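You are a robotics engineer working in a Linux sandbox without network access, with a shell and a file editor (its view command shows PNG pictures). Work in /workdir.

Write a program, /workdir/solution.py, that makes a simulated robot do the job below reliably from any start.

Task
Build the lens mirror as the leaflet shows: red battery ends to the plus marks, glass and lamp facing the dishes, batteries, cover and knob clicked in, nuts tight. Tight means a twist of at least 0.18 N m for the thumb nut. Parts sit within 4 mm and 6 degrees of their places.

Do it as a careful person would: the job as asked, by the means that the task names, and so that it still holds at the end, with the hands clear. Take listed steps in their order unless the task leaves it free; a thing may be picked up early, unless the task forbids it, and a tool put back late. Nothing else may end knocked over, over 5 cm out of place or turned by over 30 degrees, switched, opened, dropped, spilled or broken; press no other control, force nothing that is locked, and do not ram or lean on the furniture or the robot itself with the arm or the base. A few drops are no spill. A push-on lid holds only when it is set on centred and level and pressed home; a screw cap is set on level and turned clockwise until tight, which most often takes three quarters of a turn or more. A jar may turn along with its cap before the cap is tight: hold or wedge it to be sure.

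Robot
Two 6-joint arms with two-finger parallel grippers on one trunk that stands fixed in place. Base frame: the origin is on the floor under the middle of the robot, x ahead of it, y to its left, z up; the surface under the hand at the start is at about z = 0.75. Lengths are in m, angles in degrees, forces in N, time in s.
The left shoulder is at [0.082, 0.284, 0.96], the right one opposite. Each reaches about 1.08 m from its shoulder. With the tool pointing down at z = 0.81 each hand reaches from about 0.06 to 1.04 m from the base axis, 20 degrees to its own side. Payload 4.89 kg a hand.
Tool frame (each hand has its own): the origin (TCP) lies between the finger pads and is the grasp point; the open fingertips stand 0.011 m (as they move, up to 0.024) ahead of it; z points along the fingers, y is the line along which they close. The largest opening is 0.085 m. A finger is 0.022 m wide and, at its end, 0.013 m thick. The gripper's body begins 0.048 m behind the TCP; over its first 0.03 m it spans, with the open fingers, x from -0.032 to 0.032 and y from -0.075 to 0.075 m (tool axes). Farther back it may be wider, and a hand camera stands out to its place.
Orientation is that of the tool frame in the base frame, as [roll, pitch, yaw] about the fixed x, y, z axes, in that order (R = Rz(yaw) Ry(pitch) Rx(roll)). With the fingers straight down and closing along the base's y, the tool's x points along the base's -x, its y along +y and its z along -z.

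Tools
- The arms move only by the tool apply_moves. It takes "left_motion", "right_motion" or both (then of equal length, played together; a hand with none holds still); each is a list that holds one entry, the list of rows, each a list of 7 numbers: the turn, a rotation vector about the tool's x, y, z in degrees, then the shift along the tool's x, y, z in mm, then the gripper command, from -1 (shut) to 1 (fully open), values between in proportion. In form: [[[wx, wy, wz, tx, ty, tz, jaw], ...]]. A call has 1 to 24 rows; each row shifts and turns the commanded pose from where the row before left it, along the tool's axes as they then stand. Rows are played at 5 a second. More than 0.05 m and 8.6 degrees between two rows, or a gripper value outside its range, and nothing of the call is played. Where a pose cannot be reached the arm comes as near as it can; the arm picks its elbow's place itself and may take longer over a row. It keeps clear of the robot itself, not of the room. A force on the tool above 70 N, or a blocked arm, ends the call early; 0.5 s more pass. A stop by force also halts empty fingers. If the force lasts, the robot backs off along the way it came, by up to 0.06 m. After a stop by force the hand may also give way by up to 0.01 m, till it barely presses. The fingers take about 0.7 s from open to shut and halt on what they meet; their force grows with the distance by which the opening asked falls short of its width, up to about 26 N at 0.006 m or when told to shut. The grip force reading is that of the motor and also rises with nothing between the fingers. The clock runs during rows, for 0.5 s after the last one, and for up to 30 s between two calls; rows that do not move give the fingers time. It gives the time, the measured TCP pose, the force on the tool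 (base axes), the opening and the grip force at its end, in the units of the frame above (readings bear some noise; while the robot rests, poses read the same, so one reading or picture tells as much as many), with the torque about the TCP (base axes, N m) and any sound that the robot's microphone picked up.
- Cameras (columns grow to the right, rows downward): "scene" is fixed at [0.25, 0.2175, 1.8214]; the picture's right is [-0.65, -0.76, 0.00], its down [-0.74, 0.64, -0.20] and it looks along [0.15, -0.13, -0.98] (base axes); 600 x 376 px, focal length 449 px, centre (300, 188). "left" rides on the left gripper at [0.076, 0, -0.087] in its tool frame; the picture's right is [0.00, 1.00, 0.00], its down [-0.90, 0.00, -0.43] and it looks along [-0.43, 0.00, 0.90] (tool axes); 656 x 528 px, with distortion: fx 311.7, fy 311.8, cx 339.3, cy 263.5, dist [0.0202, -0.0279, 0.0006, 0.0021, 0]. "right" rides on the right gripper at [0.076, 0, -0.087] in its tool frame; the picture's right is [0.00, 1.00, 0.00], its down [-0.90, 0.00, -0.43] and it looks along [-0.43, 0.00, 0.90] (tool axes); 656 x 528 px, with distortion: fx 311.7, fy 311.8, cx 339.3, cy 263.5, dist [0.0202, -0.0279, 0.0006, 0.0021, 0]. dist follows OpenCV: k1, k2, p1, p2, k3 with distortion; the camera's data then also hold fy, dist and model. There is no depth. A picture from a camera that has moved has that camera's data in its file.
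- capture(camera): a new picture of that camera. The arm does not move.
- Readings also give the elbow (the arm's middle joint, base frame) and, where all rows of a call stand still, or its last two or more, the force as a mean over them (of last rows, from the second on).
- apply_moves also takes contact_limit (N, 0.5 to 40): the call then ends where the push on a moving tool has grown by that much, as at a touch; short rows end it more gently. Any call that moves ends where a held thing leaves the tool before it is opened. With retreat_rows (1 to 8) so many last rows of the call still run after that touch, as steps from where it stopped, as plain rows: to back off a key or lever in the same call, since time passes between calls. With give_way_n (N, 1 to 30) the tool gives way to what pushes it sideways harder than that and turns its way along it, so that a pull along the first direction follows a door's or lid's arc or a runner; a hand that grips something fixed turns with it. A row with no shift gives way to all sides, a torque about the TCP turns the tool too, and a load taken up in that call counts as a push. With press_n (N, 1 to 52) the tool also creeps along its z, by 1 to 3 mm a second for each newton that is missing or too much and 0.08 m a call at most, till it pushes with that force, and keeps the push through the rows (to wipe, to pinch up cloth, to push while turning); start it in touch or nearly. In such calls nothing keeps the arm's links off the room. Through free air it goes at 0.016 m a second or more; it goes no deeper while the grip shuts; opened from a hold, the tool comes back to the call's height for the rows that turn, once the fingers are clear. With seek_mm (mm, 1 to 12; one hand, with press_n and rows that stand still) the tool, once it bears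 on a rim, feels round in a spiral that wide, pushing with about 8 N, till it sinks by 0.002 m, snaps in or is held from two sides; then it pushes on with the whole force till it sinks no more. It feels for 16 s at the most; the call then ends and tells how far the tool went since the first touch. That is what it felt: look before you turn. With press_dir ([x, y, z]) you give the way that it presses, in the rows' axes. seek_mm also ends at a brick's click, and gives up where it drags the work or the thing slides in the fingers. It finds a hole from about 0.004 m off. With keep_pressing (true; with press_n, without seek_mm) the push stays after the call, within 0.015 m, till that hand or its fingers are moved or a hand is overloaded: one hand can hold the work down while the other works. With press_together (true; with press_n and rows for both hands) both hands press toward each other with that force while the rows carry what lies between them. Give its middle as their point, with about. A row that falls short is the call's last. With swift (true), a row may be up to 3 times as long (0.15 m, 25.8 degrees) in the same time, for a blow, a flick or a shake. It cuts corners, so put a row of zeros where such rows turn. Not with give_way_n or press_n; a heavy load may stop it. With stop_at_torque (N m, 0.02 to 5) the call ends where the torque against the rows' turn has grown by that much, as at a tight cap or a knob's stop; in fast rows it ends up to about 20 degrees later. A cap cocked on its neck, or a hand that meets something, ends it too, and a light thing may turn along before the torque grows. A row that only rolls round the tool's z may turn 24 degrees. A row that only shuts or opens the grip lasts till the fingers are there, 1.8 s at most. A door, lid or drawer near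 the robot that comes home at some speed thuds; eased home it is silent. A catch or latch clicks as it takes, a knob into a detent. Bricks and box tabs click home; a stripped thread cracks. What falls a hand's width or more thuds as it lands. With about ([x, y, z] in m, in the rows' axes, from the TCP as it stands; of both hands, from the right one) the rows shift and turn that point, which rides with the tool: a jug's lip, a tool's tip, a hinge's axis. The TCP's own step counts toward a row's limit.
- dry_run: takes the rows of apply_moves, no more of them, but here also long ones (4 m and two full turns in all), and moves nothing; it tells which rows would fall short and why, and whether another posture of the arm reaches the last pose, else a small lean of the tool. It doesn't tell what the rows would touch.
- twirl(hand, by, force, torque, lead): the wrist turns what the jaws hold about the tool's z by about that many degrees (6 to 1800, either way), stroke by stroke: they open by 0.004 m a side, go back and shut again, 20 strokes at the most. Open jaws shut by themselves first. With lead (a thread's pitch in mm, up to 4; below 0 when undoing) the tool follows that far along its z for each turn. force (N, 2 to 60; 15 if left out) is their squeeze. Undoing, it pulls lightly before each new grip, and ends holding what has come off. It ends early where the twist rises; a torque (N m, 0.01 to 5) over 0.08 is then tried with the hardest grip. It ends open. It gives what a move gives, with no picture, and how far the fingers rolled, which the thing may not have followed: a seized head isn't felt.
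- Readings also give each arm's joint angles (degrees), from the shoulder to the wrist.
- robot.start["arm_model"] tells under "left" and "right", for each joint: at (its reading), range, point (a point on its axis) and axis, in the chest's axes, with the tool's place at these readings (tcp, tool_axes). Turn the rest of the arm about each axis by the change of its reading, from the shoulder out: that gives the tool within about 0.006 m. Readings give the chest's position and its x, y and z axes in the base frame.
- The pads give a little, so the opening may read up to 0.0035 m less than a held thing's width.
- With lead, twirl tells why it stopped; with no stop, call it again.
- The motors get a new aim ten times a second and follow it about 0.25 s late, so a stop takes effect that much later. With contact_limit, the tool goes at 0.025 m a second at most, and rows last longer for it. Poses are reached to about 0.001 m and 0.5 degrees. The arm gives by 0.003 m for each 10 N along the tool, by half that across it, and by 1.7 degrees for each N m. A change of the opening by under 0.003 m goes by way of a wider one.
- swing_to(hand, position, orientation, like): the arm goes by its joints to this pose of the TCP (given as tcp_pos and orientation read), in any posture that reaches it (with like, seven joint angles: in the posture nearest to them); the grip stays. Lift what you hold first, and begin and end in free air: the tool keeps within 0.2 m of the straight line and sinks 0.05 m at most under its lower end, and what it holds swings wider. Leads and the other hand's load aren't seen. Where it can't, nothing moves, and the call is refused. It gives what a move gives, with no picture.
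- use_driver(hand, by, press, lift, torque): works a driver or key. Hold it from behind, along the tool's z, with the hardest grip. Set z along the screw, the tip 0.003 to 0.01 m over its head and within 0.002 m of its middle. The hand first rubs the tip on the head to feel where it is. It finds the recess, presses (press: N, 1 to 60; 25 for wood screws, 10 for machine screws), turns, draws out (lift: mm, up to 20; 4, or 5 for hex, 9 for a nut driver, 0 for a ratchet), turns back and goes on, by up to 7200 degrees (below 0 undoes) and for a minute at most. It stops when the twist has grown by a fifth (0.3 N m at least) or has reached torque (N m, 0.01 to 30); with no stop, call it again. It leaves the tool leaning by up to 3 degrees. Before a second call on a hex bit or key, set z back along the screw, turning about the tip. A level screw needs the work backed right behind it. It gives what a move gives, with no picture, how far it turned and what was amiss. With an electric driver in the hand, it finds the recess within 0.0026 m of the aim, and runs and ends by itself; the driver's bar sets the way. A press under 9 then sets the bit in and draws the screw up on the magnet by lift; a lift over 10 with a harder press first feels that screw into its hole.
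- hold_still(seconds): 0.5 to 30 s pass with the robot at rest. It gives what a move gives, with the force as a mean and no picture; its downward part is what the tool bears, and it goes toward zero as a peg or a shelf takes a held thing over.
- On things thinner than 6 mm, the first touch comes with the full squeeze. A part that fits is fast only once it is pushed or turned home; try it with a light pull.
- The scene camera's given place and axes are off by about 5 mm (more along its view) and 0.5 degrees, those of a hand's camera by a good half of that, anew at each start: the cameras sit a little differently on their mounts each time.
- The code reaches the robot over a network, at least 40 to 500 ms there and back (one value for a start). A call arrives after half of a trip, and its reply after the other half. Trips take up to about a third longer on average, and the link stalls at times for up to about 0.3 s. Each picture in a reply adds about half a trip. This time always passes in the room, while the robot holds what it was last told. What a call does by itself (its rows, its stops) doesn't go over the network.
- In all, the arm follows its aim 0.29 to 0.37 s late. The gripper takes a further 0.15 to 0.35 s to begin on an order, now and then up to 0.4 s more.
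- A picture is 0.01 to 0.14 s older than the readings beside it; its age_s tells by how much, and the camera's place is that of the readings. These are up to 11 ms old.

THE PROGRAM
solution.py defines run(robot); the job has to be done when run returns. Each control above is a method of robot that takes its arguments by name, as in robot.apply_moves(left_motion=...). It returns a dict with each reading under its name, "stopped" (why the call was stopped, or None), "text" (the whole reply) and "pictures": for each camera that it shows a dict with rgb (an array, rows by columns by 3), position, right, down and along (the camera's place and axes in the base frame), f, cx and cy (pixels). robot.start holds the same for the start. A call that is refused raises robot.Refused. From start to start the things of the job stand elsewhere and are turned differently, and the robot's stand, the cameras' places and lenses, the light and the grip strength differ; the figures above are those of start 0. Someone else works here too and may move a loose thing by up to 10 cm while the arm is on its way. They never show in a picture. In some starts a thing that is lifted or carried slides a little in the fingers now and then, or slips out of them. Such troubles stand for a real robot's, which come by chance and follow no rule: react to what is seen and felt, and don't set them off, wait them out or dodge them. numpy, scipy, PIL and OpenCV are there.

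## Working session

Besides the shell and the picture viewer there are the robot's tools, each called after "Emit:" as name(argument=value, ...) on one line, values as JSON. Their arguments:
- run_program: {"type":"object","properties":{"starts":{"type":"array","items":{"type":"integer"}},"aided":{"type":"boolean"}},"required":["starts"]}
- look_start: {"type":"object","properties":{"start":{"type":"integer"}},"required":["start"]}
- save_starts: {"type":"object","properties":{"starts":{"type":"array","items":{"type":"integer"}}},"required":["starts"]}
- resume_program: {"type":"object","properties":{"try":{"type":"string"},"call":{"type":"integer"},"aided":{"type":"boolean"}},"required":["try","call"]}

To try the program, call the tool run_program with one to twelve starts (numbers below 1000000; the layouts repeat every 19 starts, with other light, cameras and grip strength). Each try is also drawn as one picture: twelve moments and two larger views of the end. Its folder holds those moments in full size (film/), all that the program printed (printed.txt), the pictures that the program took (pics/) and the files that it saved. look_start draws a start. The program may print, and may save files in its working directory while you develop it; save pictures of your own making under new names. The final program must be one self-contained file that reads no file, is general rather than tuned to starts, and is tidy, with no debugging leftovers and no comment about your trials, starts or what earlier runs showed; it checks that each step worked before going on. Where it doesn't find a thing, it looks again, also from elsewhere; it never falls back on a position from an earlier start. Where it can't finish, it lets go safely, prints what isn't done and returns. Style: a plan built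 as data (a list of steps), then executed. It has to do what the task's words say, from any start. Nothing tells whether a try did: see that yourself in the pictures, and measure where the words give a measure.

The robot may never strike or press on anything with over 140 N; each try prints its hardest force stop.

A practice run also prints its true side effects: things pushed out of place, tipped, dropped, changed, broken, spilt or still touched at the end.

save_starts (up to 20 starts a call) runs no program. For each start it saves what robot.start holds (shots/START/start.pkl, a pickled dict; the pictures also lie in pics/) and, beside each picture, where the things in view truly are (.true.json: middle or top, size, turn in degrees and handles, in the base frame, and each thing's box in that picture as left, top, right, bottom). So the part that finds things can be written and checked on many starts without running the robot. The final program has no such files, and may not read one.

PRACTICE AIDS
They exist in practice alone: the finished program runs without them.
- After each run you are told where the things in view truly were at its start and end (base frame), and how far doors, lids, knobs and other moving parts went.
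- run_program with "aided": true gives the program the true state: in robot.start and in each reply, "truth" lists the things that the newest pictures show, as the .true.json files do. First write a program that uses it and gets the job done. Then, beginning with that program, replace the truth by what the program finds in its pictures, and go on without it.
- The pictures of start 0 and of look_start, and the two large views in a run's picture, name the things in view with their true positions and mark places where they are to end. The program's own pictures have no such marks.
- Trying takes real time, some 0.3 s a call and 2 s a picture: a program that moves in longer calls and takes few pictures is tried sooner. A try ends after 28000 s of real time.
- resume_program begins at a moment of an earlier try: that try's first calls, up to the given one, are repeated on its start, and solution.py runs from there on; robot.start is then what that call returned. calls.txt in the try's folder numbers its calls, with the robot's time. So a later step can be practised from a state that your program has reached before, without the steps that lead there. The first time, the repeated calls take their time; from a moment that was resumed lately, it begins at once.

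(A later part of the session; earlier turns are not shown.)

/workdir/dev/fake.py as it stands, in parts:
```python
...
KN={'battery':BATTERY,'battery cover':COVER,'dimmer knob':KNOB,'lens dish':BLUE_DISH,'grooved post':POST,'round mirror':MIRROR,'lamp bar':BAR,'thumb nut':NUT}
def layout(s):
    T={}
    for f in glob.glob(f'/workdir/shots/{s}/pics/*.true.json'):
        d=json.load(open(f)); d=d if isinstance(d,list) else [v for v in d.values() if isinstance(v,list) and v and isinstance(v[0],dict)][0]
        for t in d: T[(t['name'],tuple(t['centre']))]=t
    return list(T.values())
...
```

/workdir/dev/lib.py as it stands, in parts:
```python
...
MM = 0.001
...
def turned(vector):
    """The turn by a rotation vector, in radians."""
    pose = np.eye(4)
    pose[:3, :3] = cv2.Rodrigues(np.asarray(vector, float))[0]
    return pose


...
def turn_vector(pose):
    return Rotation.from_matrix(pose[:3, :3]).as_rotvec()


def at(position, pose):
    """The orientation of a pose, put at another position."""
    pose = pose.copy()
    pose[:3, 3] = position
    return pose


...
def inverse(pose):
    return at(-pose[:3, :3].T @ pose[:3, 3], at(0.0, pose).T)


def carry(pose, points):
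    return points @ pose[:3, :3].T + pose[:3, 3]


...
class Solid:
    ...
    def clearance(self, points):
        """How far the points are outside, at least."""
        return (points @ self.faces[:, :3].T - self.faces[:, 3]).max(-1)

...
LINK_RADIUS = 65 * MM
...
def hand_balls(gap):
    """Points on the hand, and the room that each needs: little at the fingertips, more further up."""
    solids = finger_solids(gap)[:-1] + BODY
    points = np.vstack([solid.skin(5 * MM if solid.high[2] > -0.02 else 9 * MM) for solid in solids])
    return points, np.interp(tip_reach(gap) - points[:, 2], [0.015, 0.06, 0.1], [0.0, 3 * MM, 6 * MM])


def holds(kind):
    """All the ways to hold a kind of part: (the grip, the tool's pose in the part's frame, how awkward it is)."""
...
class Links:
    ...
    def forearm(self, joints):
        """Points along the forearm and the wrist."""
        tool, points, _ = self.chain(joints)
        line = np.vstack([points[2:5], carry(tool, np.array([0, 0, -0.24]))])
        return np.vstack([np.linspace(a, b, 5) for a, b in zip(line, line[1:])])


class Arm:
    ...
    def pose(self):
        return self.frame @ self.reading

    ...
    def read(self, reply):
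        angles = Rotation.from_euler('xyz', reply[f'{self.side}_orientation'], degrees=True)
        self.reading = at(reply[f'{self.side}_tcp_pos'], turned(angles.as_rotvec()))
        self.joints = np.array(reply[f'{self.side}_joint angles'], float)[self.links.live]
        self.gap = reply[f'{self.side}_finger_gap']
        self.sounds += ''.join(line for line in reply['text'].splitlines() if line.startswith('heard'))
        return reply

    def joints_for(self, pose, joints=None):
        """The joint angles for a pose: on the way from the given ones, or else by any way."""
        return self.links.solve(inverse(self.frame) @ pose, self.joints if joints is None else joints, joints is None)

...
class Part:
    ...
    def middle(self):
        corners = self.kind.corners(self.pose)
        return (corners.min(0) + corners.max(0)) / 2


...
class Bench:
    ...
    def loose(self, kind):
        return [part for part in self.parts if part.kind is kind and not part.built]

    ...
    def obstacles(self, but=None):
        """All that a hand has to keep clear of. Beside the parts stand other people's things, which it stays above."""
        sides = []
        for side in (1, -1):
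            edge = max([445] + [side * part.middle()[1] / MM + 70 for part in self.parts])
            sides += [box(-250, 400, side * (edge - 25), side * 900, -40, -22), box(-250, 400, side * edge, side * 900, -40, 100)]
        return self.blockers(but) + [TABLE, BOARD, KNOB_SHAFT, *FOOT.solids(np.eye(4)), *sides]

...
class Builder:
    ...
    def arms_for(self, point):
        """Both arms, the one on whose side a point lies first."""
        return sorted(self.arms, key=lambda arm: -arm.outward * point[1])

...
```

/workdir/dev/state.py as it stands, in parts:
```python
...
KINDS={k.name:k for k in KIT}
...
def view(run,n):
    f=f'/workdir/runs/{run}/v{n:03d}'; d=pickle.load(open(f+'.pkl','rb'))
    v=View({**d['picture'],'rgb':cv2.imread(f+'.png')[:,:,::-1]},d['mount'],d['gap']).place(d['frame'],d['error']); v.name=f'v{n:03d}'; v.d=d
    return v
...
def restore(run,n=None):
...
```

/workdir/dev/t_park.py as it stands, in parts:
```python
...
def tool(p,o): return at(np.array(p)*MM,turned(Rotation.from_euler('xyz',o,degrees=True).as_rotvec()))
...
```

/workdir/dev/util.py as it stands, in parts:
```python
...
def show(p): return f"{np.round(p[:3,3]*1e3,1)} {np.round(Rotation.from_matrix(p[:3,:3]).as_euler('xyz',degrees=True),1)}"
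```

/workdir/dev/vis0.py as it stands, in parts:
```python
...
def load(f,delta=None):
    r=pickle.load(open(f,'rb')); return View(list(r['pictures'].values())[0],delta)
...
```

```bash
cd /workdir; for f in build trace tight state fake util ed t_why t_why2; do echo "#### $f"; cat dev/$f.py; done
```

```text
#### build
import glob,sys
src=''.join(open(f).read() for f in sorted(glob.glob('/workdir/src/*.py')))
open('/workdir/dev/lib.py','w').write(src)
if len(sys.argv)>1:
    open('/workdir/solution.py','w').write(src.rstrip('\n')+'\n'+''.join(open(f).read() for f in sys.argv[1:] if f!='final'))
#### trace


# ===== development trace (not part of the final program) =====
import pickle as _pk, time as _time, traceback as _tb
_LOG = open('trace.txt', 'w'); _N = {'pic': 0, 'call': 0, 'clock': 0, 'step': 'start'}; _B = {}
_NAMES = {'battery': 'battery', 'cover': 'battery cover', 'knob': 'dimmer knob', 'blue dish': 'lens dish', 'green dish': 'lens dish',
          'post': 'grooved post', 'mirror': 'round mirror', 'lamp bar': 'lamp bar', 'nut': 'thumb nut'}
def _log(*a):
    print(f"[{_N['call']} {_N['clock']:.0f}]", *a, file=_LOG); _LOG.flush()
def _show(p):
    return f"{np.round(p[:3,3]*1e3,1).tolist()} {np.round(Rotation.from_matrix(p[:3,:3]).as_euler('xyz',degrees=True),1).tolist()}".replace(', ', ',')
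def _true(part):
    T = _N.get('truth') or []; f = _N.get('foot')
    c = part.kind.corners(); m = carry(part.pose, (c.min(0) + c.max(0)) / 2)
    T = [t for t in T if t['name'] == _NAMES[part.kind.name]]
    if not T or f is None: return ''
    t = min(T, key=lambda t: np.linalg.norm(np.array(t['centre']) - f - m))
    return f"est-true {np.round((m - np.array(t['centre']) + f) * 1e3, 1).tolist()} tilt {t['tilt']} yaw {t['yaw']}"
class _Proxy:
    def __init__(s, r): s.r = r; s.start = r.start; s.Refused = r.Refused
    def __getattr__(s, name):
        def call(**kw):
            _N['call'] += 1
            r = getattr(s.r, name)(**kw)
            if r.get('truth'):
                _N['truth'] = r['truth']
                for t in r['truth']:
                    if t['name'] == 'mirror foot' and 'foot' not in _N: _N['foot'] = np.array(t['centre']) + [0.0004, 0.0004, 0.0085]
            if name == 'capture':
                _N['pic'] += 1; _N['reply'] = r; return r
            if name == 'dry_run':
                if 'fall short' in r['text']: _log('   DRY', r['text'][:160])
                return r
            _N['clock'] = r.get('clock', 0)
            side = kw.get('hand') or [k for k in kw if k.endswith('_motion')][0][:-7]
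            keep = [l.replace("the force on the tool changed by as much as was asked; the commanded pose now lies on the row's line, as far along as the tool got", 'TOUCH')[:170]
                    for l in r['text'].split('\n') if not l.startswith(('left_', 'right_', 'chest', 'clock')) and 'joints allow' not in l]
            opts = {k: v for k, v in kw.items() if not k.endswith('_motion') and k != 'press_dir'}
            arm = [a for a in _B['b'].arms if a.side == side][0]
            z = carry(arm.frame, np.array(r[side + '_tcp_pos']))
            _log('   .', side[0], name[:5], len(kw.get(side + '_motion', [[]])[0]), opts or '', np.round(z * 1e3, 1).tolist(), r[side + '_orientation'], 'f', r[side + '_ft_force'], 'tz', r[side + '_ft_torque'][2], 'gap', r[side + '_finger_gap'], keep or '')
            if name == 'twirl' and 'keys' not in _N: _N['keys'] = 1; _log({k: v for k, v in r.items() if not k.startswith(('left_', 'right_', 'chest', 'text', 'truth'))})
            return r
        return call
def _wrap(cls, name, after=None, before=None):
    f = getattr(cls, name)
    def g(self, *a, **k):
        if before: before(self, *a, **k)
        t = _time.process_time(); r = f(self, *a, **k)
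        if after: after(self, r, _time.process_time() - t, *a, **k)
        return r
    setattr(cls, name, g)
def _captured(arm, view, dt):
    b = _B['b']; n = f"v{_N['pic']:03d}"; view.name = n
    g = b.grasp
    _pk.dump(dict(picture={k: v for k, v in _N['reply']['pictures'][arm.side].items() if k != 'rgb'}, side=arm.side, gap=arm.gap, mount=arm.mount, frame=arm.frame, error=arm.camera_error, step=_N['step'],
                  truth=_N['reply'].get('truth'), foot=_N.get('foot'), parts=[(p.kind.name, p.pose, p.built) for p in b.bench.parts], leaflets=[(l.corners, l.faces) for l in b.bench.leaflets],
                  held=g and (b.bench.parts.index(g.part), g.hold)), open(n + '.pkl', 'wb'))
    cv2.imwrite(n + '.png', view.pixels[:, :, ::-1]); _log('   pic', n, arm.side, 'drift', round(distance(view.tool, arm.pose) * 1e3, 2))
_wrap(Arm, 'capture', _captured)
_wrap(Builder, '__init__', before=lambda b, r: _B.update(b=b))
_wrap(Builder, 'carry_out', before=lambda b, s: (_N.update(step=s.name), _log('STEP', s.name)))
_wrap(Builder, 'get_bearings', lambda b, r, dt: [_log('CAL', a.side, _show(inverse(a.frame)), _show(a.camera_error)) for a in b.arms] + [_log('LEAF', [(np.round(l.low, 3).tolist(), np.round(l.high, 3).tolist()) for l in b.bench.leaflets])])
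_wrap(Builder, 'take_stock', lambda b, r, dt, v: [_log('STOCK', round(dt), len(b.bench.parts))] + [_log('    ', p.kind.name, _show(p.pose)) for p in b.bench.parts if not p.built])
_wrap(Builder, 'approach', lambda b, r, dt, s: _log(' GRASP', r[0].arm.side, r[1], 'part', _show(r[0].part.pose), 'hold', _show(r[0].hold), r[0].opening, round(dt, 1)))
_wrap(Builder, 'refit', lambda b, r, dt, p, v, d, *a: _log('  FIT', p.kind.name, [x.name for x in v], d[0], r.seen.tolist(), r.matched.tolist(), round(r.share, 2), _show(r.pose), 'moved', _show(at((r.pose - p.pose)[:3, 3], r.pose @ inverse(p.pose))), _true(Part(p.kind, r.pose))))
_wrap(Builder, 'measure_hold', lambda b, r, dt: _log('  HOLD', _show(b.grasp.hold), 'frame', _show(inverse(b.grasp.arm.frame))))
_wrap(Builder, 'height_over', lambda b, r, dt, s: _log('  height', round(r * 1e3, 2)))
_wrap(Builder, 'recover', before=lambda b: _log('TROUBLE', _tb.format_exc().strip().split('\n')[-1]))
_run = run
def run(robot):
    try: _run(_Proxy(robot))
    except BaseException:
        _log(_tb.format_exc()); raise
    finally: _log('END', 'pics', _N['pic'], 'cpu', round(_time.process_time()))
#### tight
_old_screw = Builder.screw_on
def _screw(self, step):
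    arm = self.grasp.arm
    part = _old_screw(self, step)
    if step.name == 'left nut':
        goal = raised(part.pose, -3.5 * MM + tip_reach(0.0255)) @ turn('z', heading(arm.pose @ POINTING_DOWN)) @ POINTING_DOWN
        arm.settle(goal); arm.set_opening(0.0); h0 = heading(arm.pose @ POINTING_DOWN); out = []
        for k in range(12):
            r = arm.read(self.robot.apply_moves(**arm.motion(arm.pose, [arm.pose @ turn('z', 1.5)] * 4)))
            out.append((round(heading(arm.pose @ POINTING_DOWN) - h0, 1), r[arm.side + '_ft_torque'][2]))
            if abs(out[-1][1]) > 0.27: break
        _log('TIGHT', out)
        arm.set_opening(0.036); arm.feel(raised(arm.pose, 30 * MM), 15, 5 * MM)
    return part
for _s in PLAN:
    if _s.kind is NUT: _s.method = _screw
#### state
"""Restores the program's state from a traced run."""
from util import *
KINDS={k.name:k for k in KIT}
class R:
    def __init__(s,n): s.start=pickle.load(open(f'/workdir/shots/{n%19}/start.pkl','rb'))
def view(run,n):
    f=f'/workdir/runs/{run}/v{n:03d}'; d=pickle.load(open(f+'.pkl','rb'))
    v=View({**d['picture'],'rgb':cv2.imread(f+'.png')[:,:,::-1]},d['mount'],d['gap']).place(d['frame'],d['error']); v.name=f'v{n:03d}'; v.d=d
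    return v
def last(run): return max(int(f[-7:-4]) for f in glob.glob(f'/workdir/runs/{run}/v*.pkl'))
def restore(run,n=None):
    n=n or last(run); b=Builder(R(int(run.split('start')[1])))
    for i in range(1,n+1):
        d=pickle.load(open(f'/workdir/runs/{run}/v{i:03d}.pkl','rb'))
        a=[a for a in b.arms if a.side==d['side']][0]; a.frame,a.camera_error=d['frame'],d['error']
    for a in b.arms:
        if abs(a.frame[0,3]-d['frame'][0,3])>0.003: a.frame=d['frame']
    b.bench.parts=[Part(KINDS[k],p,bl) for k,p,bl in d['parts']]; b.bench.leaflets=[Solid(*l) for l in d['leaflets']]
    return b
#### fake
"""A kinematic stand-in for the robot, to check the planning offline on the true layouts."""
from util import *
import json
KN={'battery':BATTERY,'battery cover':COVER,'dimmer knob':KNOB,'lens dish':BLUE_DISH,'grooved post':POST,'round mirror':MIRROR,'lamp bar':BAR,'thumb nut':NUT}
def layout(s):
    T={}
    for f in glob.glob(f'/workdir/shots/{s}/pics/*.true.json'):
        d=json.load(open(f)); d=d if isinstance(d,list) else [v for v in d.values() if isinstance(v,list) and v and isinstance(v[0],dict)][0]
        for t in d: T[(t['name'],tuple(t['centre']))]=t
    return list(T.values())
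class R:
    def __init__(s,n): s.start=pickle.load(open(f'/workdir/shots/{n}/start.pkl','rb'))
def builder(n):
    T=layout(n); F=[np.array(t['centre'])+([0.0004,0.0004,0.0085] if t['name']=='mirror foot' else [0.0004-0.01,0.0004,0.0175]) for t in T if t['name'] in('mirror foot','mirror board')][0]
    b=Builder(R(n)); dishes=[BLUE_DISH,GREEN_DISH]
    for a in b.arms: a.frame=shift(*-F)
    b.bench.parts=[Part(k,r) for k in KIT for r in k.racks]
    for t in T:
        if t['name']=='mirror leaflet':
            b.bench.leaflets=[box(-4,15,-240,240,-150,160,shift(*(t['centre']-F))@turn('z',t['yaw']+90)@turn('y',26)@shift(-0.03))]
        k=KN.get(t['name'])
        if k and not k.racks:
            if k is BLUE_DISH: k=dishes.pop()
            c=k.corners(); m=(c.min(0)+c.max(0))/2; p=t['centre']-F
            W=ways_to_lie(k,shift(*p)@turn('z',t['yaw']+90)); P=min(W,key=lambda w:abs(angle_between(w[:3,2],UP)-t['tilt']*(t['tilt']<40)))
            if k is BATTERY and p[2]>-0.0215: P=W[0]
            b.bench.parts.append(Part(k,at(p-P[:3,:3]@m,P)))
    return b
def jump(arm,pose):
    arm.joints=arm.joints_for(pose); arm.reading=inverse(arm.frame)@pose
def route(b,*a):
    r=next(b.bench.routes(*a),None)
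    if r is None: raise Trouble('no way')
    return r
if __name__=='__main__':
  for n in map(int,sys.argv[1:]):
    try: b=builder(n)
    except IndexError: print(n,'no foot'); continue
    out=[]; t0=time.time()
    for a in b.arms: jump(a,a.home)
    for step in PLAN:
        try:
            if not b.bench.loose(step.kind): out.append(step.name+' MISSING'); continue
            P=b.bench.loose(step.kind); g=next(b.bench.grasps(b.arms,P,b.seats(step,step.release)),None); ok=bool(g); g=g or next(b.bench.grasps(b.arms,P),None)
            if not g: raise Trouble('no room '+show(P[0].pose))
            a=g.arm; a.opening=g.opening
            lean=angle_between(-g.hold[:3,2],UP); tool=g.part.pose@g.hold
            gap=b.bench.gaps(a,tool,a.joints_for(tool),g.opening,[o for o in b.bench.obstacles(g.part) if o is not TABLE and o is not BOARD]).min(initial=0.012)
            route(b,a,g.part.pose@raised(g.hold,APPROACH)); jump(a,raised(tool,0.03))
            note=f"{a.side[0]}{'' if ok else ' STAGE'}{f' lean{lean:.0f}' if lean>1 else ''}{' narrow' if g.opening<(g.grip.width+7)*MM else ''}{f' gap{gap*1e3:.0f}' if gap<0.006 else ''}{' w%d'%g.grip.width if g.grip is not step.kind.grips[0] else ''}"
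            if ok:
                S=next(b.bench.good_seats(g,b.seats(step),step.release*MM))
                goal=raised(S,(step.entry+18)*MM)@g.hold; c=route(b,a,goal,g); jump(a,goal)
                note+=f" h{max((p@inverse(g.hold))[2,3] for p in c)*1e3:.0f}"
            else: b.bench.free_spots(g.part)
            g.part.pose=step.seat; g.part.built=True
            v=next(b.bench.viewpoints(a,carry(g.part.pose,g.part.kind.skin[::9]),[TABLE],[])); route(b,a,v); jump(a,v)
            out.append(step.kind.name[:5]+':'+note)
        except Trouble as e: out.append(f'{step.name} !!{e}'); p=b.bench.loose(step.kind)[0]; p.pose=step.seat; p.built=True
    print(n,round(time.time()-t0),' | '.join(out),flush=True)
#### util
import pickle,glob,os,time,sys
from lib import *
np.set_printoptions(suppress=True,linewidth=200)
MOUNT=shift(0.076, 0, -0.087) @ turn('y', -25.5) @ turn('z', 90)
def loadview(f,cal=None):
    r=pickle.load(open(f,'rb')); side=list(r['pictures'])[0]
    gap=r['last'][side+'_finger_gap'] if 'last' in r else 0.085
    v=View(r['pictures'][side],MOUNT,gap); v.side=side; v.truth=r.get('truth'); v.name=os.path.basename(f)[:-4]; v.last=r.get('last')
    if cal: v.place(*cal[side])
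    return v
def draw(kind,pose,view,blockers=(),size=None,out=300,reach=1.5):
    px=view.project(kind.corners(pose)); c=(px.min(0)+px.max(0))/2; h=size or (px.max(0)-px.min(0)).max()/2*1.25+5
    k=out/(2*h); M=np.array([[k,0,out/2-k*c[0]],[0,k,out/2-k*c[1]]])
    im=cv2.warpAffine(view.pixels,M,(out,out),flags=cv2.INTER_CUBIC)[:,:,::-1].copy()
    s,n,e=match_edges(kind,pose,view,blockers,reach); p=view.project(carry(pose,s))
    for a,b,nn in zip(p,e,n):
        ok=np.isfinite(b[0]) and abs((a-b)@nn)<0.9
        cv2.circle(im,tuple(np.round(M@np.r_[a,1]).astype(int)),1,(255,255,255) if ok else (255,0,255),-1)
    cv2.putText(im,getattr(view,'name',''),(2,12),0,0.4,(0,255,255),1)
    return im
def sheet(ims,cols,f='/workdir/tmp/a.png'):
    ims=list(ims)
    while len(ims)%cols: ims.append(ims[0]*0)
    cv2.imwrite(f,np.vstack([np.hstack(ims[i:i+cols]) for i in range(0,len(ims),cols)]))
def show(p): return f"{np.round(p[:3,3]*1e3,1)} {np.round(Rotation.from_matrix(p[:3,:3]).as_euler('xyz',degrees=True),1)}"
#### ed
def sub(f,a,b,n=1):
    p='/workdir/src/'+f; s=open(p).read(); assert s.count(a)>=1,(f,a); open(p,'w').write(s.replace(a,b) if n==0 else s.replace(a,b,n))
def between(f,a,b,new):
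    """Replaces from the start of a up to (not including) b."""
    p='/workdir/src/'+f; s=open(p).read(); i=s.index(a); j=s.index(b,i+1) if b else len(s); open(p,'w').write(s[:i]+new+s[j:])
#### t_why
from state import *
b=restore(sys.argv[1]); kind=KINDS[sys.argv[2]]
for part in b.bench.loose(kind):
    print(show(part.pose))
    obs=b.bench.obstacles(part); a=b.arms_for(part.middle())[0]
    for grip,hold,cost in sorted(holds(kind),key=lambda w:w[2])[:14]:
        tool=part.pose@hold; j=a.joints_for(tool)
        if j is None: print('noik'); continue
        pts,rad=hand_balls(round((grip.width+6)*MM,3)); P=carry(tool,pts); o=[]
        for s in obs:
            c=s.clearance(P)-rad
            if c.min()<0.001: o.append((np.round(s.low*1e3).tolist(),np.round(pts[c.argmin()]*1e3).tolist(),round(c.min()*1e3,1)))
        F=carry(a.frame,a.links.forearm(j)); f=[round((s.clearance(F).min()-LINK_RADIUS)*1e3) for s in obs if s.clearance(F).min()<LINK_RADIUS]
        print(grip.width,show(hold),o[:3],f)
#### t_why2
from fake import *
import collections
KINDS={k.name:k for k in KIT}
n=int(sys.argv[1]); kind=KINDS[sys.argv[2]]; b=builder(n)
for a in b.arms: jump(a,a.home)
for step in PLAN:
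    if step.kind is kind: break
    P=b.bench.loose(step.kind)
    if P: P[0].pose=step.seat; P[0].built=True
print([(np.round(l.low,2),np.round(l.high,2)) for l in b.bench.leaflets])
for part in b.bench.loose(kind):
    g=next(b.bench.grasps(b.arms,[part],b.seats(step,step.release)),None); g2=g or next(b.bench.grasps(b.arms,[part]),None)
    print(show(part.pose), bool(g), g2 and (g2.grip.width, show(g2.hold)))
    if g2: continue
    obs=b.bench.obstacles(part); a=b.arms_for(part.middle())[0]; R=[]
    for grip,hold,cost in holds(kind):
        tool=part.pose@hold; j=a.joints_for(tool)
        if j is None: continue
        pts,rad=hand_balls(round((grip.width+6)*MM,3)); P=carry(tool,pts); o=[]
        for s in obs:
            c=s.clearance(P)-rad
            if c.min()<0.001: o.append((round(float(c.min())*1e3,1),np.round(s.low*1e3).astype(int).tolist(),np.round(pts[c.argmin()]*1e3).astype(int).tolist()))
        F=carry(a.frame,a.links.forearm(j)); o+=[(round((s.clearance(F).min()-LINK_RADIUS)*1e3),'arm') for s in obs if s.clearance(F).min()<LINK_RADIUS]
        R.append((min([x[0] for x in o],default=1),grip.width,show(hold),o))
    for r in sorted(R,key=lambda r:-r[0])[:5]: print(r[1:])
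```

```bash
cd /workdir/dev; cat > t_lay.py <<'E'
from fake import *
for n in range(19):
    T=layout(n); F=[np.array(t['centre'])+([0.0004,0.0004,0.0085] if t['name']=='mirror foot' else [0.0004-0.01,0.0004,0.0175]) for t in T if t['name'] in('mirror foot','mirror board')]
    if not F:
        P=[np.array(t['centre']) for t in T if t['name']=='round mirror']
        F=[P[0]-[0.095,-0.212,0.0357]] if P else None
    if F is None: print(n,'none',[t['name'] for t in T]); continue
    F=F[0]
    s=''
    for t in T:
        if t['name'] in KN and not KN[t['name']].racks or t['name']=='mirror leaflet':
            p=(np.array(t['centre'])-F)*1e3
            s+=f" {t['name'].split()[-1][:4]}({p[0]:.0f},{p[1]:.0f})"
    print(n,np.round(F[:2]*1e3),s)
E
python t_lay.py; python - <<'E'
import pickle,numpy as np
s=pickle.load(open('/workdir/shots/0/start.pkl','rb'))
print(s['arm_model']['left'])
E
```

```text
0 [423.  29.]  dish(-55,-359) dish(-127,-3) bar(58,-306) batt(24,369) batt(-113,87) batt(94,-26) nut(193,-1) nut(55,192) cove(-65,386) knob(17,-230) leaf(384,-38)
1 [373.  29.]  dish(-121,-44) dish(194,-143) bar(32,-332) batt(-0,367) batt(-92,256) batt(221,106) nut(-157,63) nut(-111,383) cove(78,344) knob(132,-245) leaf(369,47)
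2 [423.  29.]  dish(-113,28) dish(-12,-176) bar(193,-52) batt(-24,253) batt(110,104) batt(-116,290) nut(66,294) nut(-101,-103) cove(158,241) knob(-102,-199) leaf(390,91)
3 [373.  29.]  dish(-145,108) dish(161,-163) bar(-29,-210) batt(47,307) batt(115,53) batt(29,206) nut(-135,185) nut(187,-89) cove(164,134) knob(-125,-57) leaf(336,28)
4 [473. -21.]  dish(-135,-188) dish(159,-217) bar(3,-212) batt(110,333) batt(180,264) batt(-34,336) nut(104,94) nut(164,-126) cove(33,244) knob(-137,-257)
5 [423. -71.]  dish(156,-244) dish(181,-64) bar(-39,-176) batt(-60,165) batt(106,81) batt(183,198) nut(-143,135) nut(55,345) cove(-57,351) knob(-84,-313) leaf(327,-116)
6 [473. -71.]  dish(-132,29) dish(118,106) bar(-17,-354) batt(28,295) batt(29,361) batt(95,11) nut(-35,303) nut(162,233) cove(149,-86) knob(128,-167) leaf(367,10)
7 [ 473. -121.]  dish(-144,-279) dish(-133,-73) bar(3,-212) batt(-54,329) batt(133,333) batt(17,289) nut(-32,397) nut(-154,211) cove(154,22) knob(-145,-137)
8 [423.  29.]  dish(152,-275) dish(-163,-141) bar(18,-335) batt(-154,109) batt(-146,281) batt(-145,-64) nut(163,67) nut(-78,161) cove(28,280) knob(-155,-296) leaf(349,-124)
9 [423. -71.]  dish(197,-130) dish(157,47) bar(3,-212) batt(47,124) batt(-147,43) batt(-99,331) nut(-106,-86) nut(-140,-143) cove(15,300) knob(50,-238)
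10 [523. -21.]  dish(153,-122) dish(-127,-238) bar(-35,-217) batt(-132,265) batt(46,231) batt(186,68) nut(-151,93) nut(-143,181) cove(-129,-66) knob(-141,-374) leaf(340,-74)
11 [423. -21.]  dish(-27,-242) dish(135,-51) bar(36,-239) batt(-170,29) batt(-95,347) batt(-154,176) nut(112,341) nut(-109,265) cove(233,188) knob(143,-191) leaf(294,-135)
12 [ 573. -121.]  dish(160,-117) dish(-102,-36) bar(-35,-271) batt(9,331) batt(-35,329) batt(71,320) nut(-125,108) nut(-154,304) cove(182,137) knob(-159,-31)
13 [473.  29.]  dish(35,-264) dish(198,-88) bar(-149,-226) batt(-15,266) batt(128,152) batt(-44,-116) nut(-138,-2) nut(-156,150) cove(165,303) knob(49,-150)
14 [ 523. -121.]  dish(-119,-340) dish(3,-202) bar(188,-178) batt(-122,188) batt(-28,238) batt(126,220) nut(154,15) nut(3,345) cove(220,235) knob(145,-205)
15 [423.  29.]  dish(-120,-352) dish(-160,62) bar(199,-36) batt(6,268) batt(79,135) batt(-155,-52) nut(-136,232) nut(189,265) cove(41,390) knob(-122,-289) leaf(388,55)
16 [523.  29.]  dish(-162,-250) dish(163,-196) bar(18,-372) batt(-128,285) batt(-56,325) batt(130,279) nut(-116,-9) nut(202,79) cove(39,203) knob(54,-222)
17 [ 523. -121.]  dish(-137,-215) dish(-100,-320) bar(142,66) batt(-67,151) batt(77,352) batt(30,136) nut(-161,-17) nut(24,221) cove(-10,366) knob(164,-166)
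18 [ 473. -121.]  dish(-115,32) dish(-130,167) bar(117,-22) batt(-2,285) batt(59,114) batt(70,362) nut(220,60) nut(-127,312) cove(169,225) knob(154,-226)
{'at': [-9.04, 10.06, 0.0, 89.48, 99.54, 90.0, -9.04], 'range': [[-170.0, 170.0], [-95.0, 112.0], [0.0, 0.0], [2.0, 164.0], [-66.0, 273.0], [-170.0, 170.0], [-175.0, 175.0]], 'point': [[0.06, 0.42, 0.0], [0.0817, 0.2837, 0.0], [0.0817, 0.2837, 0.0], [0.1344, 0.4247, 0.4185], [0.5162, 0.4855, 0.3535], [0.5362, 0.36, 0.3535], [0.6349, 0.3757, 0.2535]], 'axis': [[0.0, 0.0, -1.0], [-0.157, 0.9876, 0.0], [0.0, 0.0, 0.0], [-0.157, 0.9876, 0.0], [0.157, -0.9876, 0.0], [0.9876, 0.157, 0.0], [0.0, 0.0, 1.0]], 'slides': [False, False, False, False, False, False, False], 'tcp': [0.6349, 0.3757, 0.1114], 'tool_axes': [[-1.0, 0.0, 0.0], [0.0, 1.0, 0.0], [0.0, 0.0, -1.0]]}
```

View /workdir/start0/pics/000_scene.png

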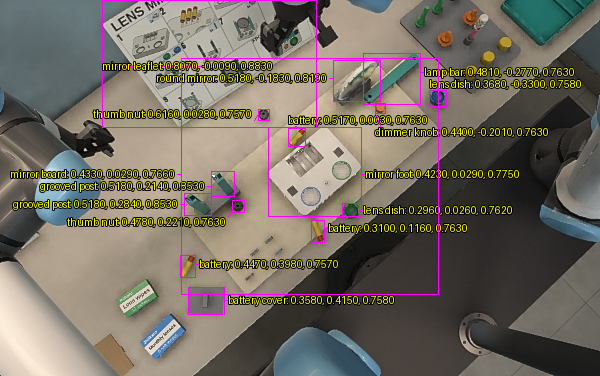

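```bash
cd /workdir; ls runs | tail -30; R=$(ls -d runs/*start8 | tail -1); grep -n -B3 -A1 "out of reach" $R/trace.txt | cut -c1-330 | head -40; cat dev/t_drift.py
```

```text
002_start1
003_start0
004_start0
005_start0
006_start0
007_start1
007_start12
007_start4
007_start6
008_start0
008_start1
008_start2
008_start3
009_start0
010_start0
011_start10
011_start11
011_start12
011_start14
011_start17
011_start18
011_start4
011_start5
011_start6
011_start7
011_start8
011_start9
284-[271 515]    . r apply 3  [-150.3, -295.3, 33.3] [-180.0, -5.4, -179.2] f [-0.1, 0.6, 0.6] tz 0.03 gap 0.0343 
285-[272 517]    . r apply 3  [-150.4, -294.9, 32.2] [-180.0, -5.4, -179.2] f [-0.2, -0.1, -0.6] tz 0.0 gap 0.0343 
286-[273 518]    . r apply 3  [-149.3, -296.3, 33.5] [-180.0, -5.4, -179.2] f [0.2, 0.5, -1.1] tz 0.0 gap 0.0343 
287:[274 521]    . r apply 12 {'contact_limit': 6} [-153.9, -295.6, -1.8] [-180.0, -5.4, -179.2] f [-0.7, 0.5, -0.1] tz -0.04 gap 0.0343 ["right hand out of reach, approached as far as the arm can: row 12 (row 12: the arm would meet the robot's body; short by 0.003 m and 0.0 degrees)"]
288-[274 521] TROUBLE <run_path>.Trouble: the right hand did not reach its aim
--
297-[281 531]    . r apply 3  [-149.4, -294.2, 33.5] [-179.3, -5.3, -179.2] f [0.7, 0.3, 0.1] tz 0.01 gap 0.0343 
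298-[282 532]    . r apply 3  [-149.6, -295.3, 33.3] [-179.2, -4.8, -179.2] f [-0.3, -0.2, 0.0] tz 0.01 gap 0.0343 
299-[283 534]    . r apply 3  [-150.4, -295.4, 33.5] [-179.8, -5.2, -179.1] f [0.0, -0.5, -0.4] tz -0.01 gap 0.0343 
300:[284 537]    . r apply 12 {'contact_limit': 6} [-152.8, -296.4, 0.6] [-179.2, -4.9, -179.7] f [0.5, 0.5, -1.3] tz 0.02 gap 0.0343 ["right hand out of reach, approached as far as the arm can: row 11 (row 11: the arm would meet the robot's body; short by 0.003 m and 0.0 degrees)"]
301-[284 537] TROUBLE <run_path>.Trouble: the right hand did not reach its aim
--
322-[303 558]    . r apply 3  [-150.6, -295.2, 34.2] [-179.8, 4.8, 15.5] f [0.3, 0.1, 0.3] tz -0.02 gap 0.0343 
323-[304 559]    . r apply 3  [-150.6, -296.2, 33.4] [-179.8, 4.9, 15.5] f [-0.6, 0.2, -0.7] tz 0.04 gap 0.0343 
324-[305 560]    . r apply 3  [-150.4, -294.8, 33.2] [-179.8, 4.9, 16.0] f [0.7, 0.3, 0.8] tz 0.0 gap 0.0343 
325:[306 564]    . r apply 11 {'contact_limit': 6} [-153.0, -295.0, 2.5] [-179.4, 4.7, 15.6] f [0.2, 0.1, 0.9] tz -0.04 gap 0.0343 ["right hand out of reach, approached as far as the arm can: row 10 (row 10: the arm would meet the robot's body; short by 0.004 m and 0.0 degrees)"]
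326-[306 564] TROUBLE <run_path>.Trouble: the right hand did not reach its aim
--
340-[318 582]    . r apply 3  [-151.0, -295.4, 33.8] [179.8, -4.8, -164.3] f [-0.9, -1.0, 0.7] tz 0.0 gap 0.0343 
341-[319 583]    . r apply 3  [-150.9, -294.3, 33.6] [179.8, -4.8, -164.3] f [0.3, 0.4, 0.7] tz -0.01 gap 0.0343 
342-[320 584]    . r apply 3  [-150.9, -294.3, 33.6] [179.8, -4.8, -164.3] f [-0.2, 0.3, 0.2] tz 0.01 gap 0.0343 
343:[321 587]    . r apply 12 {'contact_limit': 6} [-152.2, -295.4, 2.8] [179.9, -4.4, -163.8] f [-0.4, -0.1, 0.5] tz 0.02 gap 0.0343 ["right hand out of reach, approached as far as the arm can: row 11 (row 11: the arm would meet the robot's body; short by 0.004 m and 0.0 degrees)"]
344-[321 587] TROUBLE <run_path>.Trouble: the right hand did not reach its aim
from state import *
import re
run=sys.argv[1]; L=open(f'/workdir/runs/{run}/trace.txt').read().split('\n'); lastl={}
for l in L:
    m=re.search(r'\. ([lr]) \w+ \d+ (\{.*\})? (\[.*?\]) (\[.*?\])',l)
    if m: lastl[m[1]]=(np.array(eval(m[3])),np.array(eval(m[4])))
    m=re.search(r'pic v(\d+) (\w)',l)
    if m and 18<int(m[1])<40:
        v=view(run,int(m[1])); p,o=lastl[m[2]]; T=at(p*MM,turned(Rotation.from_euler('xyz',o,degrees=True).as_rotvec()))
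        print(m[1],m[2],o,'tool-frame',show(inverse(T)@v.tool),'world',np.round((v.tool-T)[:3,3]*1e3,1),v.d['picture'].get('age_s'))
```

```bash
cd /workdir; sed -n 272,286p runs/011_start8/trace.txt | cut -c1-300;  sed -n 345,366p runs/011_start8/trace.txt | cut -c1-300; cd dev; cat > t_drift.py <<'E'
from state import *
import re
for run in sys.argv[1:]:
  L=open(f'/workdir/runs/{run}/trace.txt').read().split('\n'); lastl={}; D={'l':[],'r':[]}
  for l in L:
    m=re.search(r'\. ([lr]) \w+ \d+ (\{.*\})? (\[.*?\]) (\[.*?\])',l)
    if m: lastl[m[1]]=(np.array(eval(m[3])),np.array(eval(m[4])))
    m=re.search(r'pic v(\d+) (\w)',l)
    if m and m[2] in lastl:
        v=view(run,int(m[1])); p,o=lastl[m[2]]; T=at(p*MM,turned(Rotation.from_euler('xyz',o,degrees=True).as_rotvec()))
        D[m[2]].append((T[:3,:3],(v.tool-T)[:3,3]*1e3,np.degrees(turn_vector(v.tool@inverse(T)))))
  for k,d in D.items():
    A=np.vstack([np.c_[R,np.eye(3)] for R,_,_ in d]); y=np.concatenate([x for _,x,_ in d]); yr=np.concatenate([x for _,_,x in d])
    r=least_squares(lambda s:np.r_[A@s-y,0.02*s],np.zeros(6),loss='cauchy',f_scale=0.2); e=(A@r.x-y).reshape(-1,3)
    q=least_squares(lambda s:np.r_[A@s-yr,0.02*s],np.zeros(6),loss='cauchy',f_scale=0.1); er=(A@q.x-yr).reshape(-1,3)
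    print(run,k,len(d),'c,o',np.round(r.x,2),'res',np.round(np.percentile(np.linalg.norm(e,axis=1),[50,80,95]),2),'rot',np.round(q.x,2),np.round(np.percentile(np.linalg.norm(er,axis=1),[50,80,95]),2))
E
python t_drift.py 011_start7 011_start11 011_start17 011_start8
```

```text
[260 491]    pic v039 left drift 2.11
[262 497]    . l apply 19  [34.4, 27.4, 135.7] [179.9, 0.2, 89.8] f [0.9, -0.3, -0.1] tz 0.02 gap 0.0851 
[263 497]    pic v040 left drift 1.49
[263 497]   FIT cover ['v039', 'v040'] 2 [177, 178] [168, 170] 0.95 [35.2,0.2,-2.2] [-0.2,-0.2,-0.1] moved [1.8,0.9,0.1] [0.1,-0.2,-0.3] est-true [-0.4, 0.7, -1.1] tilt 0 yaw 90.0
[263 497] STEP dimmer knob
[264 501]    . r apply 1  [-4.0, -588.8, 318.9] [-179.9, -0.2, 179.8] f [0.7, -0.1, -0.3] tz -0.02 gap 0.0343 
[266 506]    . l apply 21  [-4.5, 531.8, 316.3] [-179.9, -0.2, 180.0] f [-0.2, -0.1, -0.7] tz 0.0 gap 0.0851 
[268 512]    . r apply 23  [-147.1, -297.3, 39.4] [-179.6, -6.0, -179.3] f [0.0, -0.3, -0.3] tz -0.03 gap 0.0343 
[268 512]  GRASP right True part [-155.5,-296.0,-26.6] [-0.2,5.9,0.7] hold [-0.0,0.0,20.3] [180.0,0.0,180.0] 0.034 2.6
[269 512]    pic v041 right drift 0.42
[269 512]   FIT knob ['v041'] 2 [54] [44] 0.81 [-155.6,-295.9,-26.6] [-0.1,5.5,0.6] moved [-0.1,0.1,-0.0] [0.2,-0.4,-0.1] est-true [-0.3, 0.5, -0.5] tilt 0 yaw -107.0
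[270 514]    . r apply 3  [-150.3, -295.3, 33.3] [-180.0, -5.4, -179.2] f [-0.4, 0.1, -0.2] tz 0.01 gap 0.0343 
[271 515]    . r apply 3  [-150.3, -295.3, 33.3] [-180.0, -5.4, -179.2] f [-0.1, 0.6, 0.6] tz 0.03 gap 0.0343 
[272 517]    . r apply 3  [-150.4, -294.9, 32.2] [-180.0, -5.4, -179.2] f [-0.2, -0.1, -0.6] tz 0.0 gap 0.0343 
[273 518]    . r apply 3  [-149.3, -296.3, 33.5] [-180.0, -5.4, -179.2] f [0.2, 0.5, -1.1] tz 0.0 gap 0.0343 
[321 587] STEP dimmer knob
[322 587]    DRY right hand would fall short: row 11 (row 11: the arm would meet the robot's body; short by 0.009 m and 0.0 degrees; another posture of the arm reaches the last 
[323 587]    DRY right hand would fall short: row 13 (row 13: the arm would meet the robot's body; short by 0.008 m and 0.0 degrees; another posture of the arm reaches the last 
[324 587]    DRY right hand would fall short: row 14 (row 14: the arm would meet the robot's body; short by 0.008 m and 0.0 degrees; another posture of the arm reaches the last 
[325 587]    DRY right hand would fall short: row 15 (row 15: the arm would meet the robot's body; short by 0.006 m and 0.0 degrees; another posture of the arm reaches the last 
[326 587]    DRY right hand would fall short: row 17 (row 17: the arm would meet the robot's body; short by 0.009 m and 0.0 degrees; another posture of the arm reaches the last 
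[327 587]    DRY right hand would fall short: row 18 (row 18: the arm would meet the robot's body; short by 0.009 m and 0.0 degrees; another posture of the arm reaches the last 
[328 587]    DRY right hand would fall short: row 14 (row 14: the arm would meet the robot's body; short by 0.007 m and 0.0 degrees; another posture of the arm reaches the last 
[329 587]    DRY right hand would fall short: row 16 (row 16: the arm would meet the robot's body; short by 0.007 m and 0.0 degrees; another posture of the arm reaches the last 
[330 587]    DRY right hand would fall short: row 17 (row 17: the arm would meet the robot's body; short by 0.009 m and 0.0 degrees; another posture of the arm reaches the last 
[332 598]    . r apply 15  [-145.3, -292.3, 40.1] [179.9, -16.6, -164.6] f [0.0, 0.0, 0.0] tz -0.01 gap 0.0343 
[332 598]  GRASP right True part [-155.8,-295.9,-26.5] [-1.1,4.6,0.6] hold [4.8,1.3,22.0] [-180.0,-12.0,-165.0] 0.034 5.2
[333 598]    pic v045 right drift 0.26
[333 598]   FIT knob ['v045'] 2 [51] [34] 0.67 [-156.0,-295.6,-26.5] [-1.4,4.4,0.6] moved [-0.2,0.3,0.1] [-0.3,-0.2,-0.0] est-true [-0.7, 0.8, -0.4] tilt 0 yaw -107.0
[334 600]    . r apply 3  [-147.6, -293.4, 35.6] [179.9, -16.6, -164.1] f [-0.3, -0.2, 0.3] tz 0.02 gap 0.0343 
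[335 601]    . r apply 3  [-146.3, -292.5, 34.5] [-179.6, -16.8, -164.3] f [0.4, -1.0, -0.7] tz 0.02 gap 0.0343 
[336 603]    . r apply 3  [-146.4, -292.4, 35.7] [-179.6, -16.8, -164.3] f [-0.7, -0.1, 0.5] tz 0.0 gap 0.0343 
[337 604]    . r apply 3  [-146.6, -292.4, 34.5] [179.9, -16.6, -164.1] f [1.0, 0.2, 0.5] tz -0.01 gap 0.0343 
[338 607]    . r apply 11 {'contact_limit': 6} [-150.7, -294.4, -3.8] [-179.6, -16.8, -164.8] f [0.2, -0.2, -0.1] tz -0.01 gap 0.0343 
[339 608]    . r apply 3  [-149.7, -293.5, -5.0] [179.9, -16.6, -164.1] f [-0.4, -0.1, -0.7] tz 0.0 gap 0.0343 
[340 610]    . r apply 3  [-149.7, -293.5, -5.0] [179.9, -16.6, -164.1] f [-0.2, 0.0, -0.8] tz -0.03 gap 0.0343 
[341 611]    . r apply 3  [-149.8, -293.4, -5.0] [-179.4, -16.3, -164.3] f [-0.8, 0.2, 0.6] tz 0.0 gap 0.0343 
011_start7 l 57 c,o [ 0.41 -0.13  0.32  0.41  0.08  0.43] res [0.22 0.39 0.54] rot [ 0.01 -0.07 -0.01  0.02  0.08 -0.09] [0.06 0.08 0.1 ]
011_start7 r 37 c,o [-0.49  0.62 -0.79 -0.39 -0.37 -0.56] res [0.19 0.35 0.45] rot [ 0.02 -0.08 -0.05  0.02  0.09 -0.1 ] [0.08 0.13 0.15]
011_start11 l 54 c,o [ 0.36  0.62  0.53  0.28 -0.7   0.27] res [0.24 0.34 0.43] rot [-0.01  0.07 -0.08 -0.02 -0.06 -0.17] [0.06 0.1  0.33]
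011_start11 r 34 c,o [-0.3  -0.39 -0.6  -0.35  0.22 -0.66] res [0.24 0.34 0.45] rot [-0.05  0.02 -0.02 -0.02 -0.06 -0.03] [0.06 0.37 0.43]
011_start17 l 60 c,o [ 0.11  0.58 -0.07  0.08 -0.78 -0.27] res [0.25 0.33 0.4 ] rot [-0.06  0.05 -0.02 -0.04 -0.04  0.04] [0.06 0.11 0.15]
011_start17 r 41 c,o [-0.53 -0.39 -0.54 -0.39  0.22 -0.72] res [0.21 0.34 0.41] rot [-0.02  0.03  0.   -0.05 -0.03  0.11] [0.06 0.08 0.14]
011_start8 l 47 c,o [ 0.69 -0.49  0.54  0.83  0.43  0.64] res [0.26 0.37 0.47] rot [ 0.02  0.07 -0.03  0.02 -0.05 -0.11] [0.06 0.11 0.37]
011_start8 r 58 c,o [ 0.08  0.47 -0.76 -0.09 -0.56 -0.63] res [0.24 0.31 0.41] rot [ 0.02  0.06 -0.06  0.03 -0.05 -0.16] [0.06 0.09 0.39]
```

```bash
cd /workdir/dev; cat > t_why.py <<'E'
from state import *
b=restore(sys.argv[1],int(sys.argv[3]) if len(sys.argv)>3 else None); kind=KINDS[sys.argv[2]]
print([(np.round(l.low,2),np.round(l.high,2)) for l in b.bench.leaflets])
for part in b.bench.loose(kind):
    print(show(part.pose))
    obs=b.bench.obstacles(part); a=b.arms_for(part.middle())[0]
    for grip,hold,cost in sorted(holds(kind),key=lambda w:w[2])[:4]:
        tool=part.pose@hold; j=a.joints_for(tool)
        if j is None: print('noik'); continue
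        pts,rad=hand_balls(round((grip.width+6)*MM,3)); P=carry(tool,pts); o=[]
        for s in obs:
            c=s.clearance(P)-rad
            if c.min()<0.001: o.append((np.round(s.low*1e3).tolist(),np.round(pts[c.argmin()]*1e3).tolist(),round(c.min()*1e3,1)))
        F=carry(a.frame,a.links.forearm(j)); f=[round((s.clearance(F).min()-LINK_RADIUS)*1e3) for s in obs if s.clearance(F).min()<LINK_RADIUS]
        print(grip.width,show(hold),o[:3],f,np.round(j))
E
python t_why.py 011_start7 battery 20; grep -n "GRASP" ../runs/011_start7/trace.txt | head -5 | cut -c1-200
```

```text
[(array([ 0.2 , -0.31, -0.04]), array([0.46, 0.22, 0.25]))]
[37.5  0.4 26.6] [-0.2 -1.4 -0.2]
14 [-0.   0.  20.6] [180.   0. 180.] [] [] [ 39.  38.  86. 126.  91.  39.]
14 [ 0.  -0.  20.6] [180.   0.  -0.] [] [] [  40.   38.   86.  126.   91. -141.]
14 [ 6.   0.  20.6] [180.   0. 180.] [] [] [ 39.  39.  85. 125.  91.  39.]
14 [-6.   0.  20.6] [180.   0.  -0.] [] [] [  40.   38.   87.  126.   91. -140.]
[-54.2 328.8 -23.2] [-0.   7.7 63. ]
14 [-0.   0.  20.6] [180.   0. 180.] [] [] [  7.  15. 137. 149.  83.  70.]
14 [ 0.  -0.  20.6] [180.   0.  -0.] [] [] [   7.   15.  137.  149.   83. -110.]
14 [ 6.   0.  20.6] [180.   0. 180.] [] [] [  6.  15. 137. 149.  83.  69.]
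14 [-6.   0.  20.6] [180.   0.  -0.] [] [] [   8.   15.  137.  149.   83. -109.]
[133.4 332.5 -26.4] [  0.    0.1 162. ]
14 [-0.   0.  20.6] [180.   0. 180.] [([85.0, 246.0, -24.0], [-6.0, 75.0, -93.0], np.float64(-6.9)), ([-118.0, -308.0, -34.0], [11.0, 23.0, 24.0], np.float64(-0.8))] [] [  8.  31. 110. 141.  90. 170.]
14 [ 0.  -0.  20.6] [180.   0.  -0.] [([85.0, 246.0, -24.0], [11.0, -75.0, -93.0], np.float64(-5.7)), ([-118.0, -308.0, -34.0], [-11.0, -23.0, 24.0], np.float64(-0.8))] [] [  8.  31. 110. 141.  90. -10.]
14 [ 6.   0.  20.6] [180.   0. 180.] [([85.0, 246.0, -24.0], [-6.0, 75.0, -93.0], np.float64(-5.2))] [] [  8.  31. 111. 141.  90. 170.]
14 [-6.   0.  20.6] [180.   0.  -0.] [([85.0, 246.0, -24.0], [11.0, -75.0, -93.0], np.float64(-5.7)), ([-118.0, -308.0, -34.0], [-6.0, -23.0, 24.0], np.float64(-0.3))] [] [  8.  32. 108. 140.  90. -10.]
63:[66 130]  GRASP left True part [17.6,288.2,-20.5] [0.0,0.3,124.6] hold [0.0,-0.0,20.6] [180.0,0.0,-0.0] 0.026000000000000002 8.7
113:[111 207]  GRASP left True part [-54.2,328.8,-23.2] [-0.0,7.7,63.0] hold [7.0,-0.0,22.3] [180.0,-12.0,-0.0] 0.026000000000000002 6.2
166:[159 290]  GRASP left True part [133.4,332.5,-26.4] [0.0,0.1,162.0] hold [-23.0,0.0,23.8] [180.0,-12.0,-0.0] 0.026000000000000002 7.6
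206:[187 349]  GRASP left True part [134.0,334.6,-26.2] [0.0,-0.0,162.1] hold [27.8,0.0,24.5] [180.0,-24.0,180.0] 0.026000000000000002 12.8
243:[213 400]  GRASP left True part [164.6,210.1,-26.6] [0.0,0.3,-165.8] hold [-12.0,0.0,22.1] [180.0,0.0,180.0] 0.026000000000000002 10.5
```

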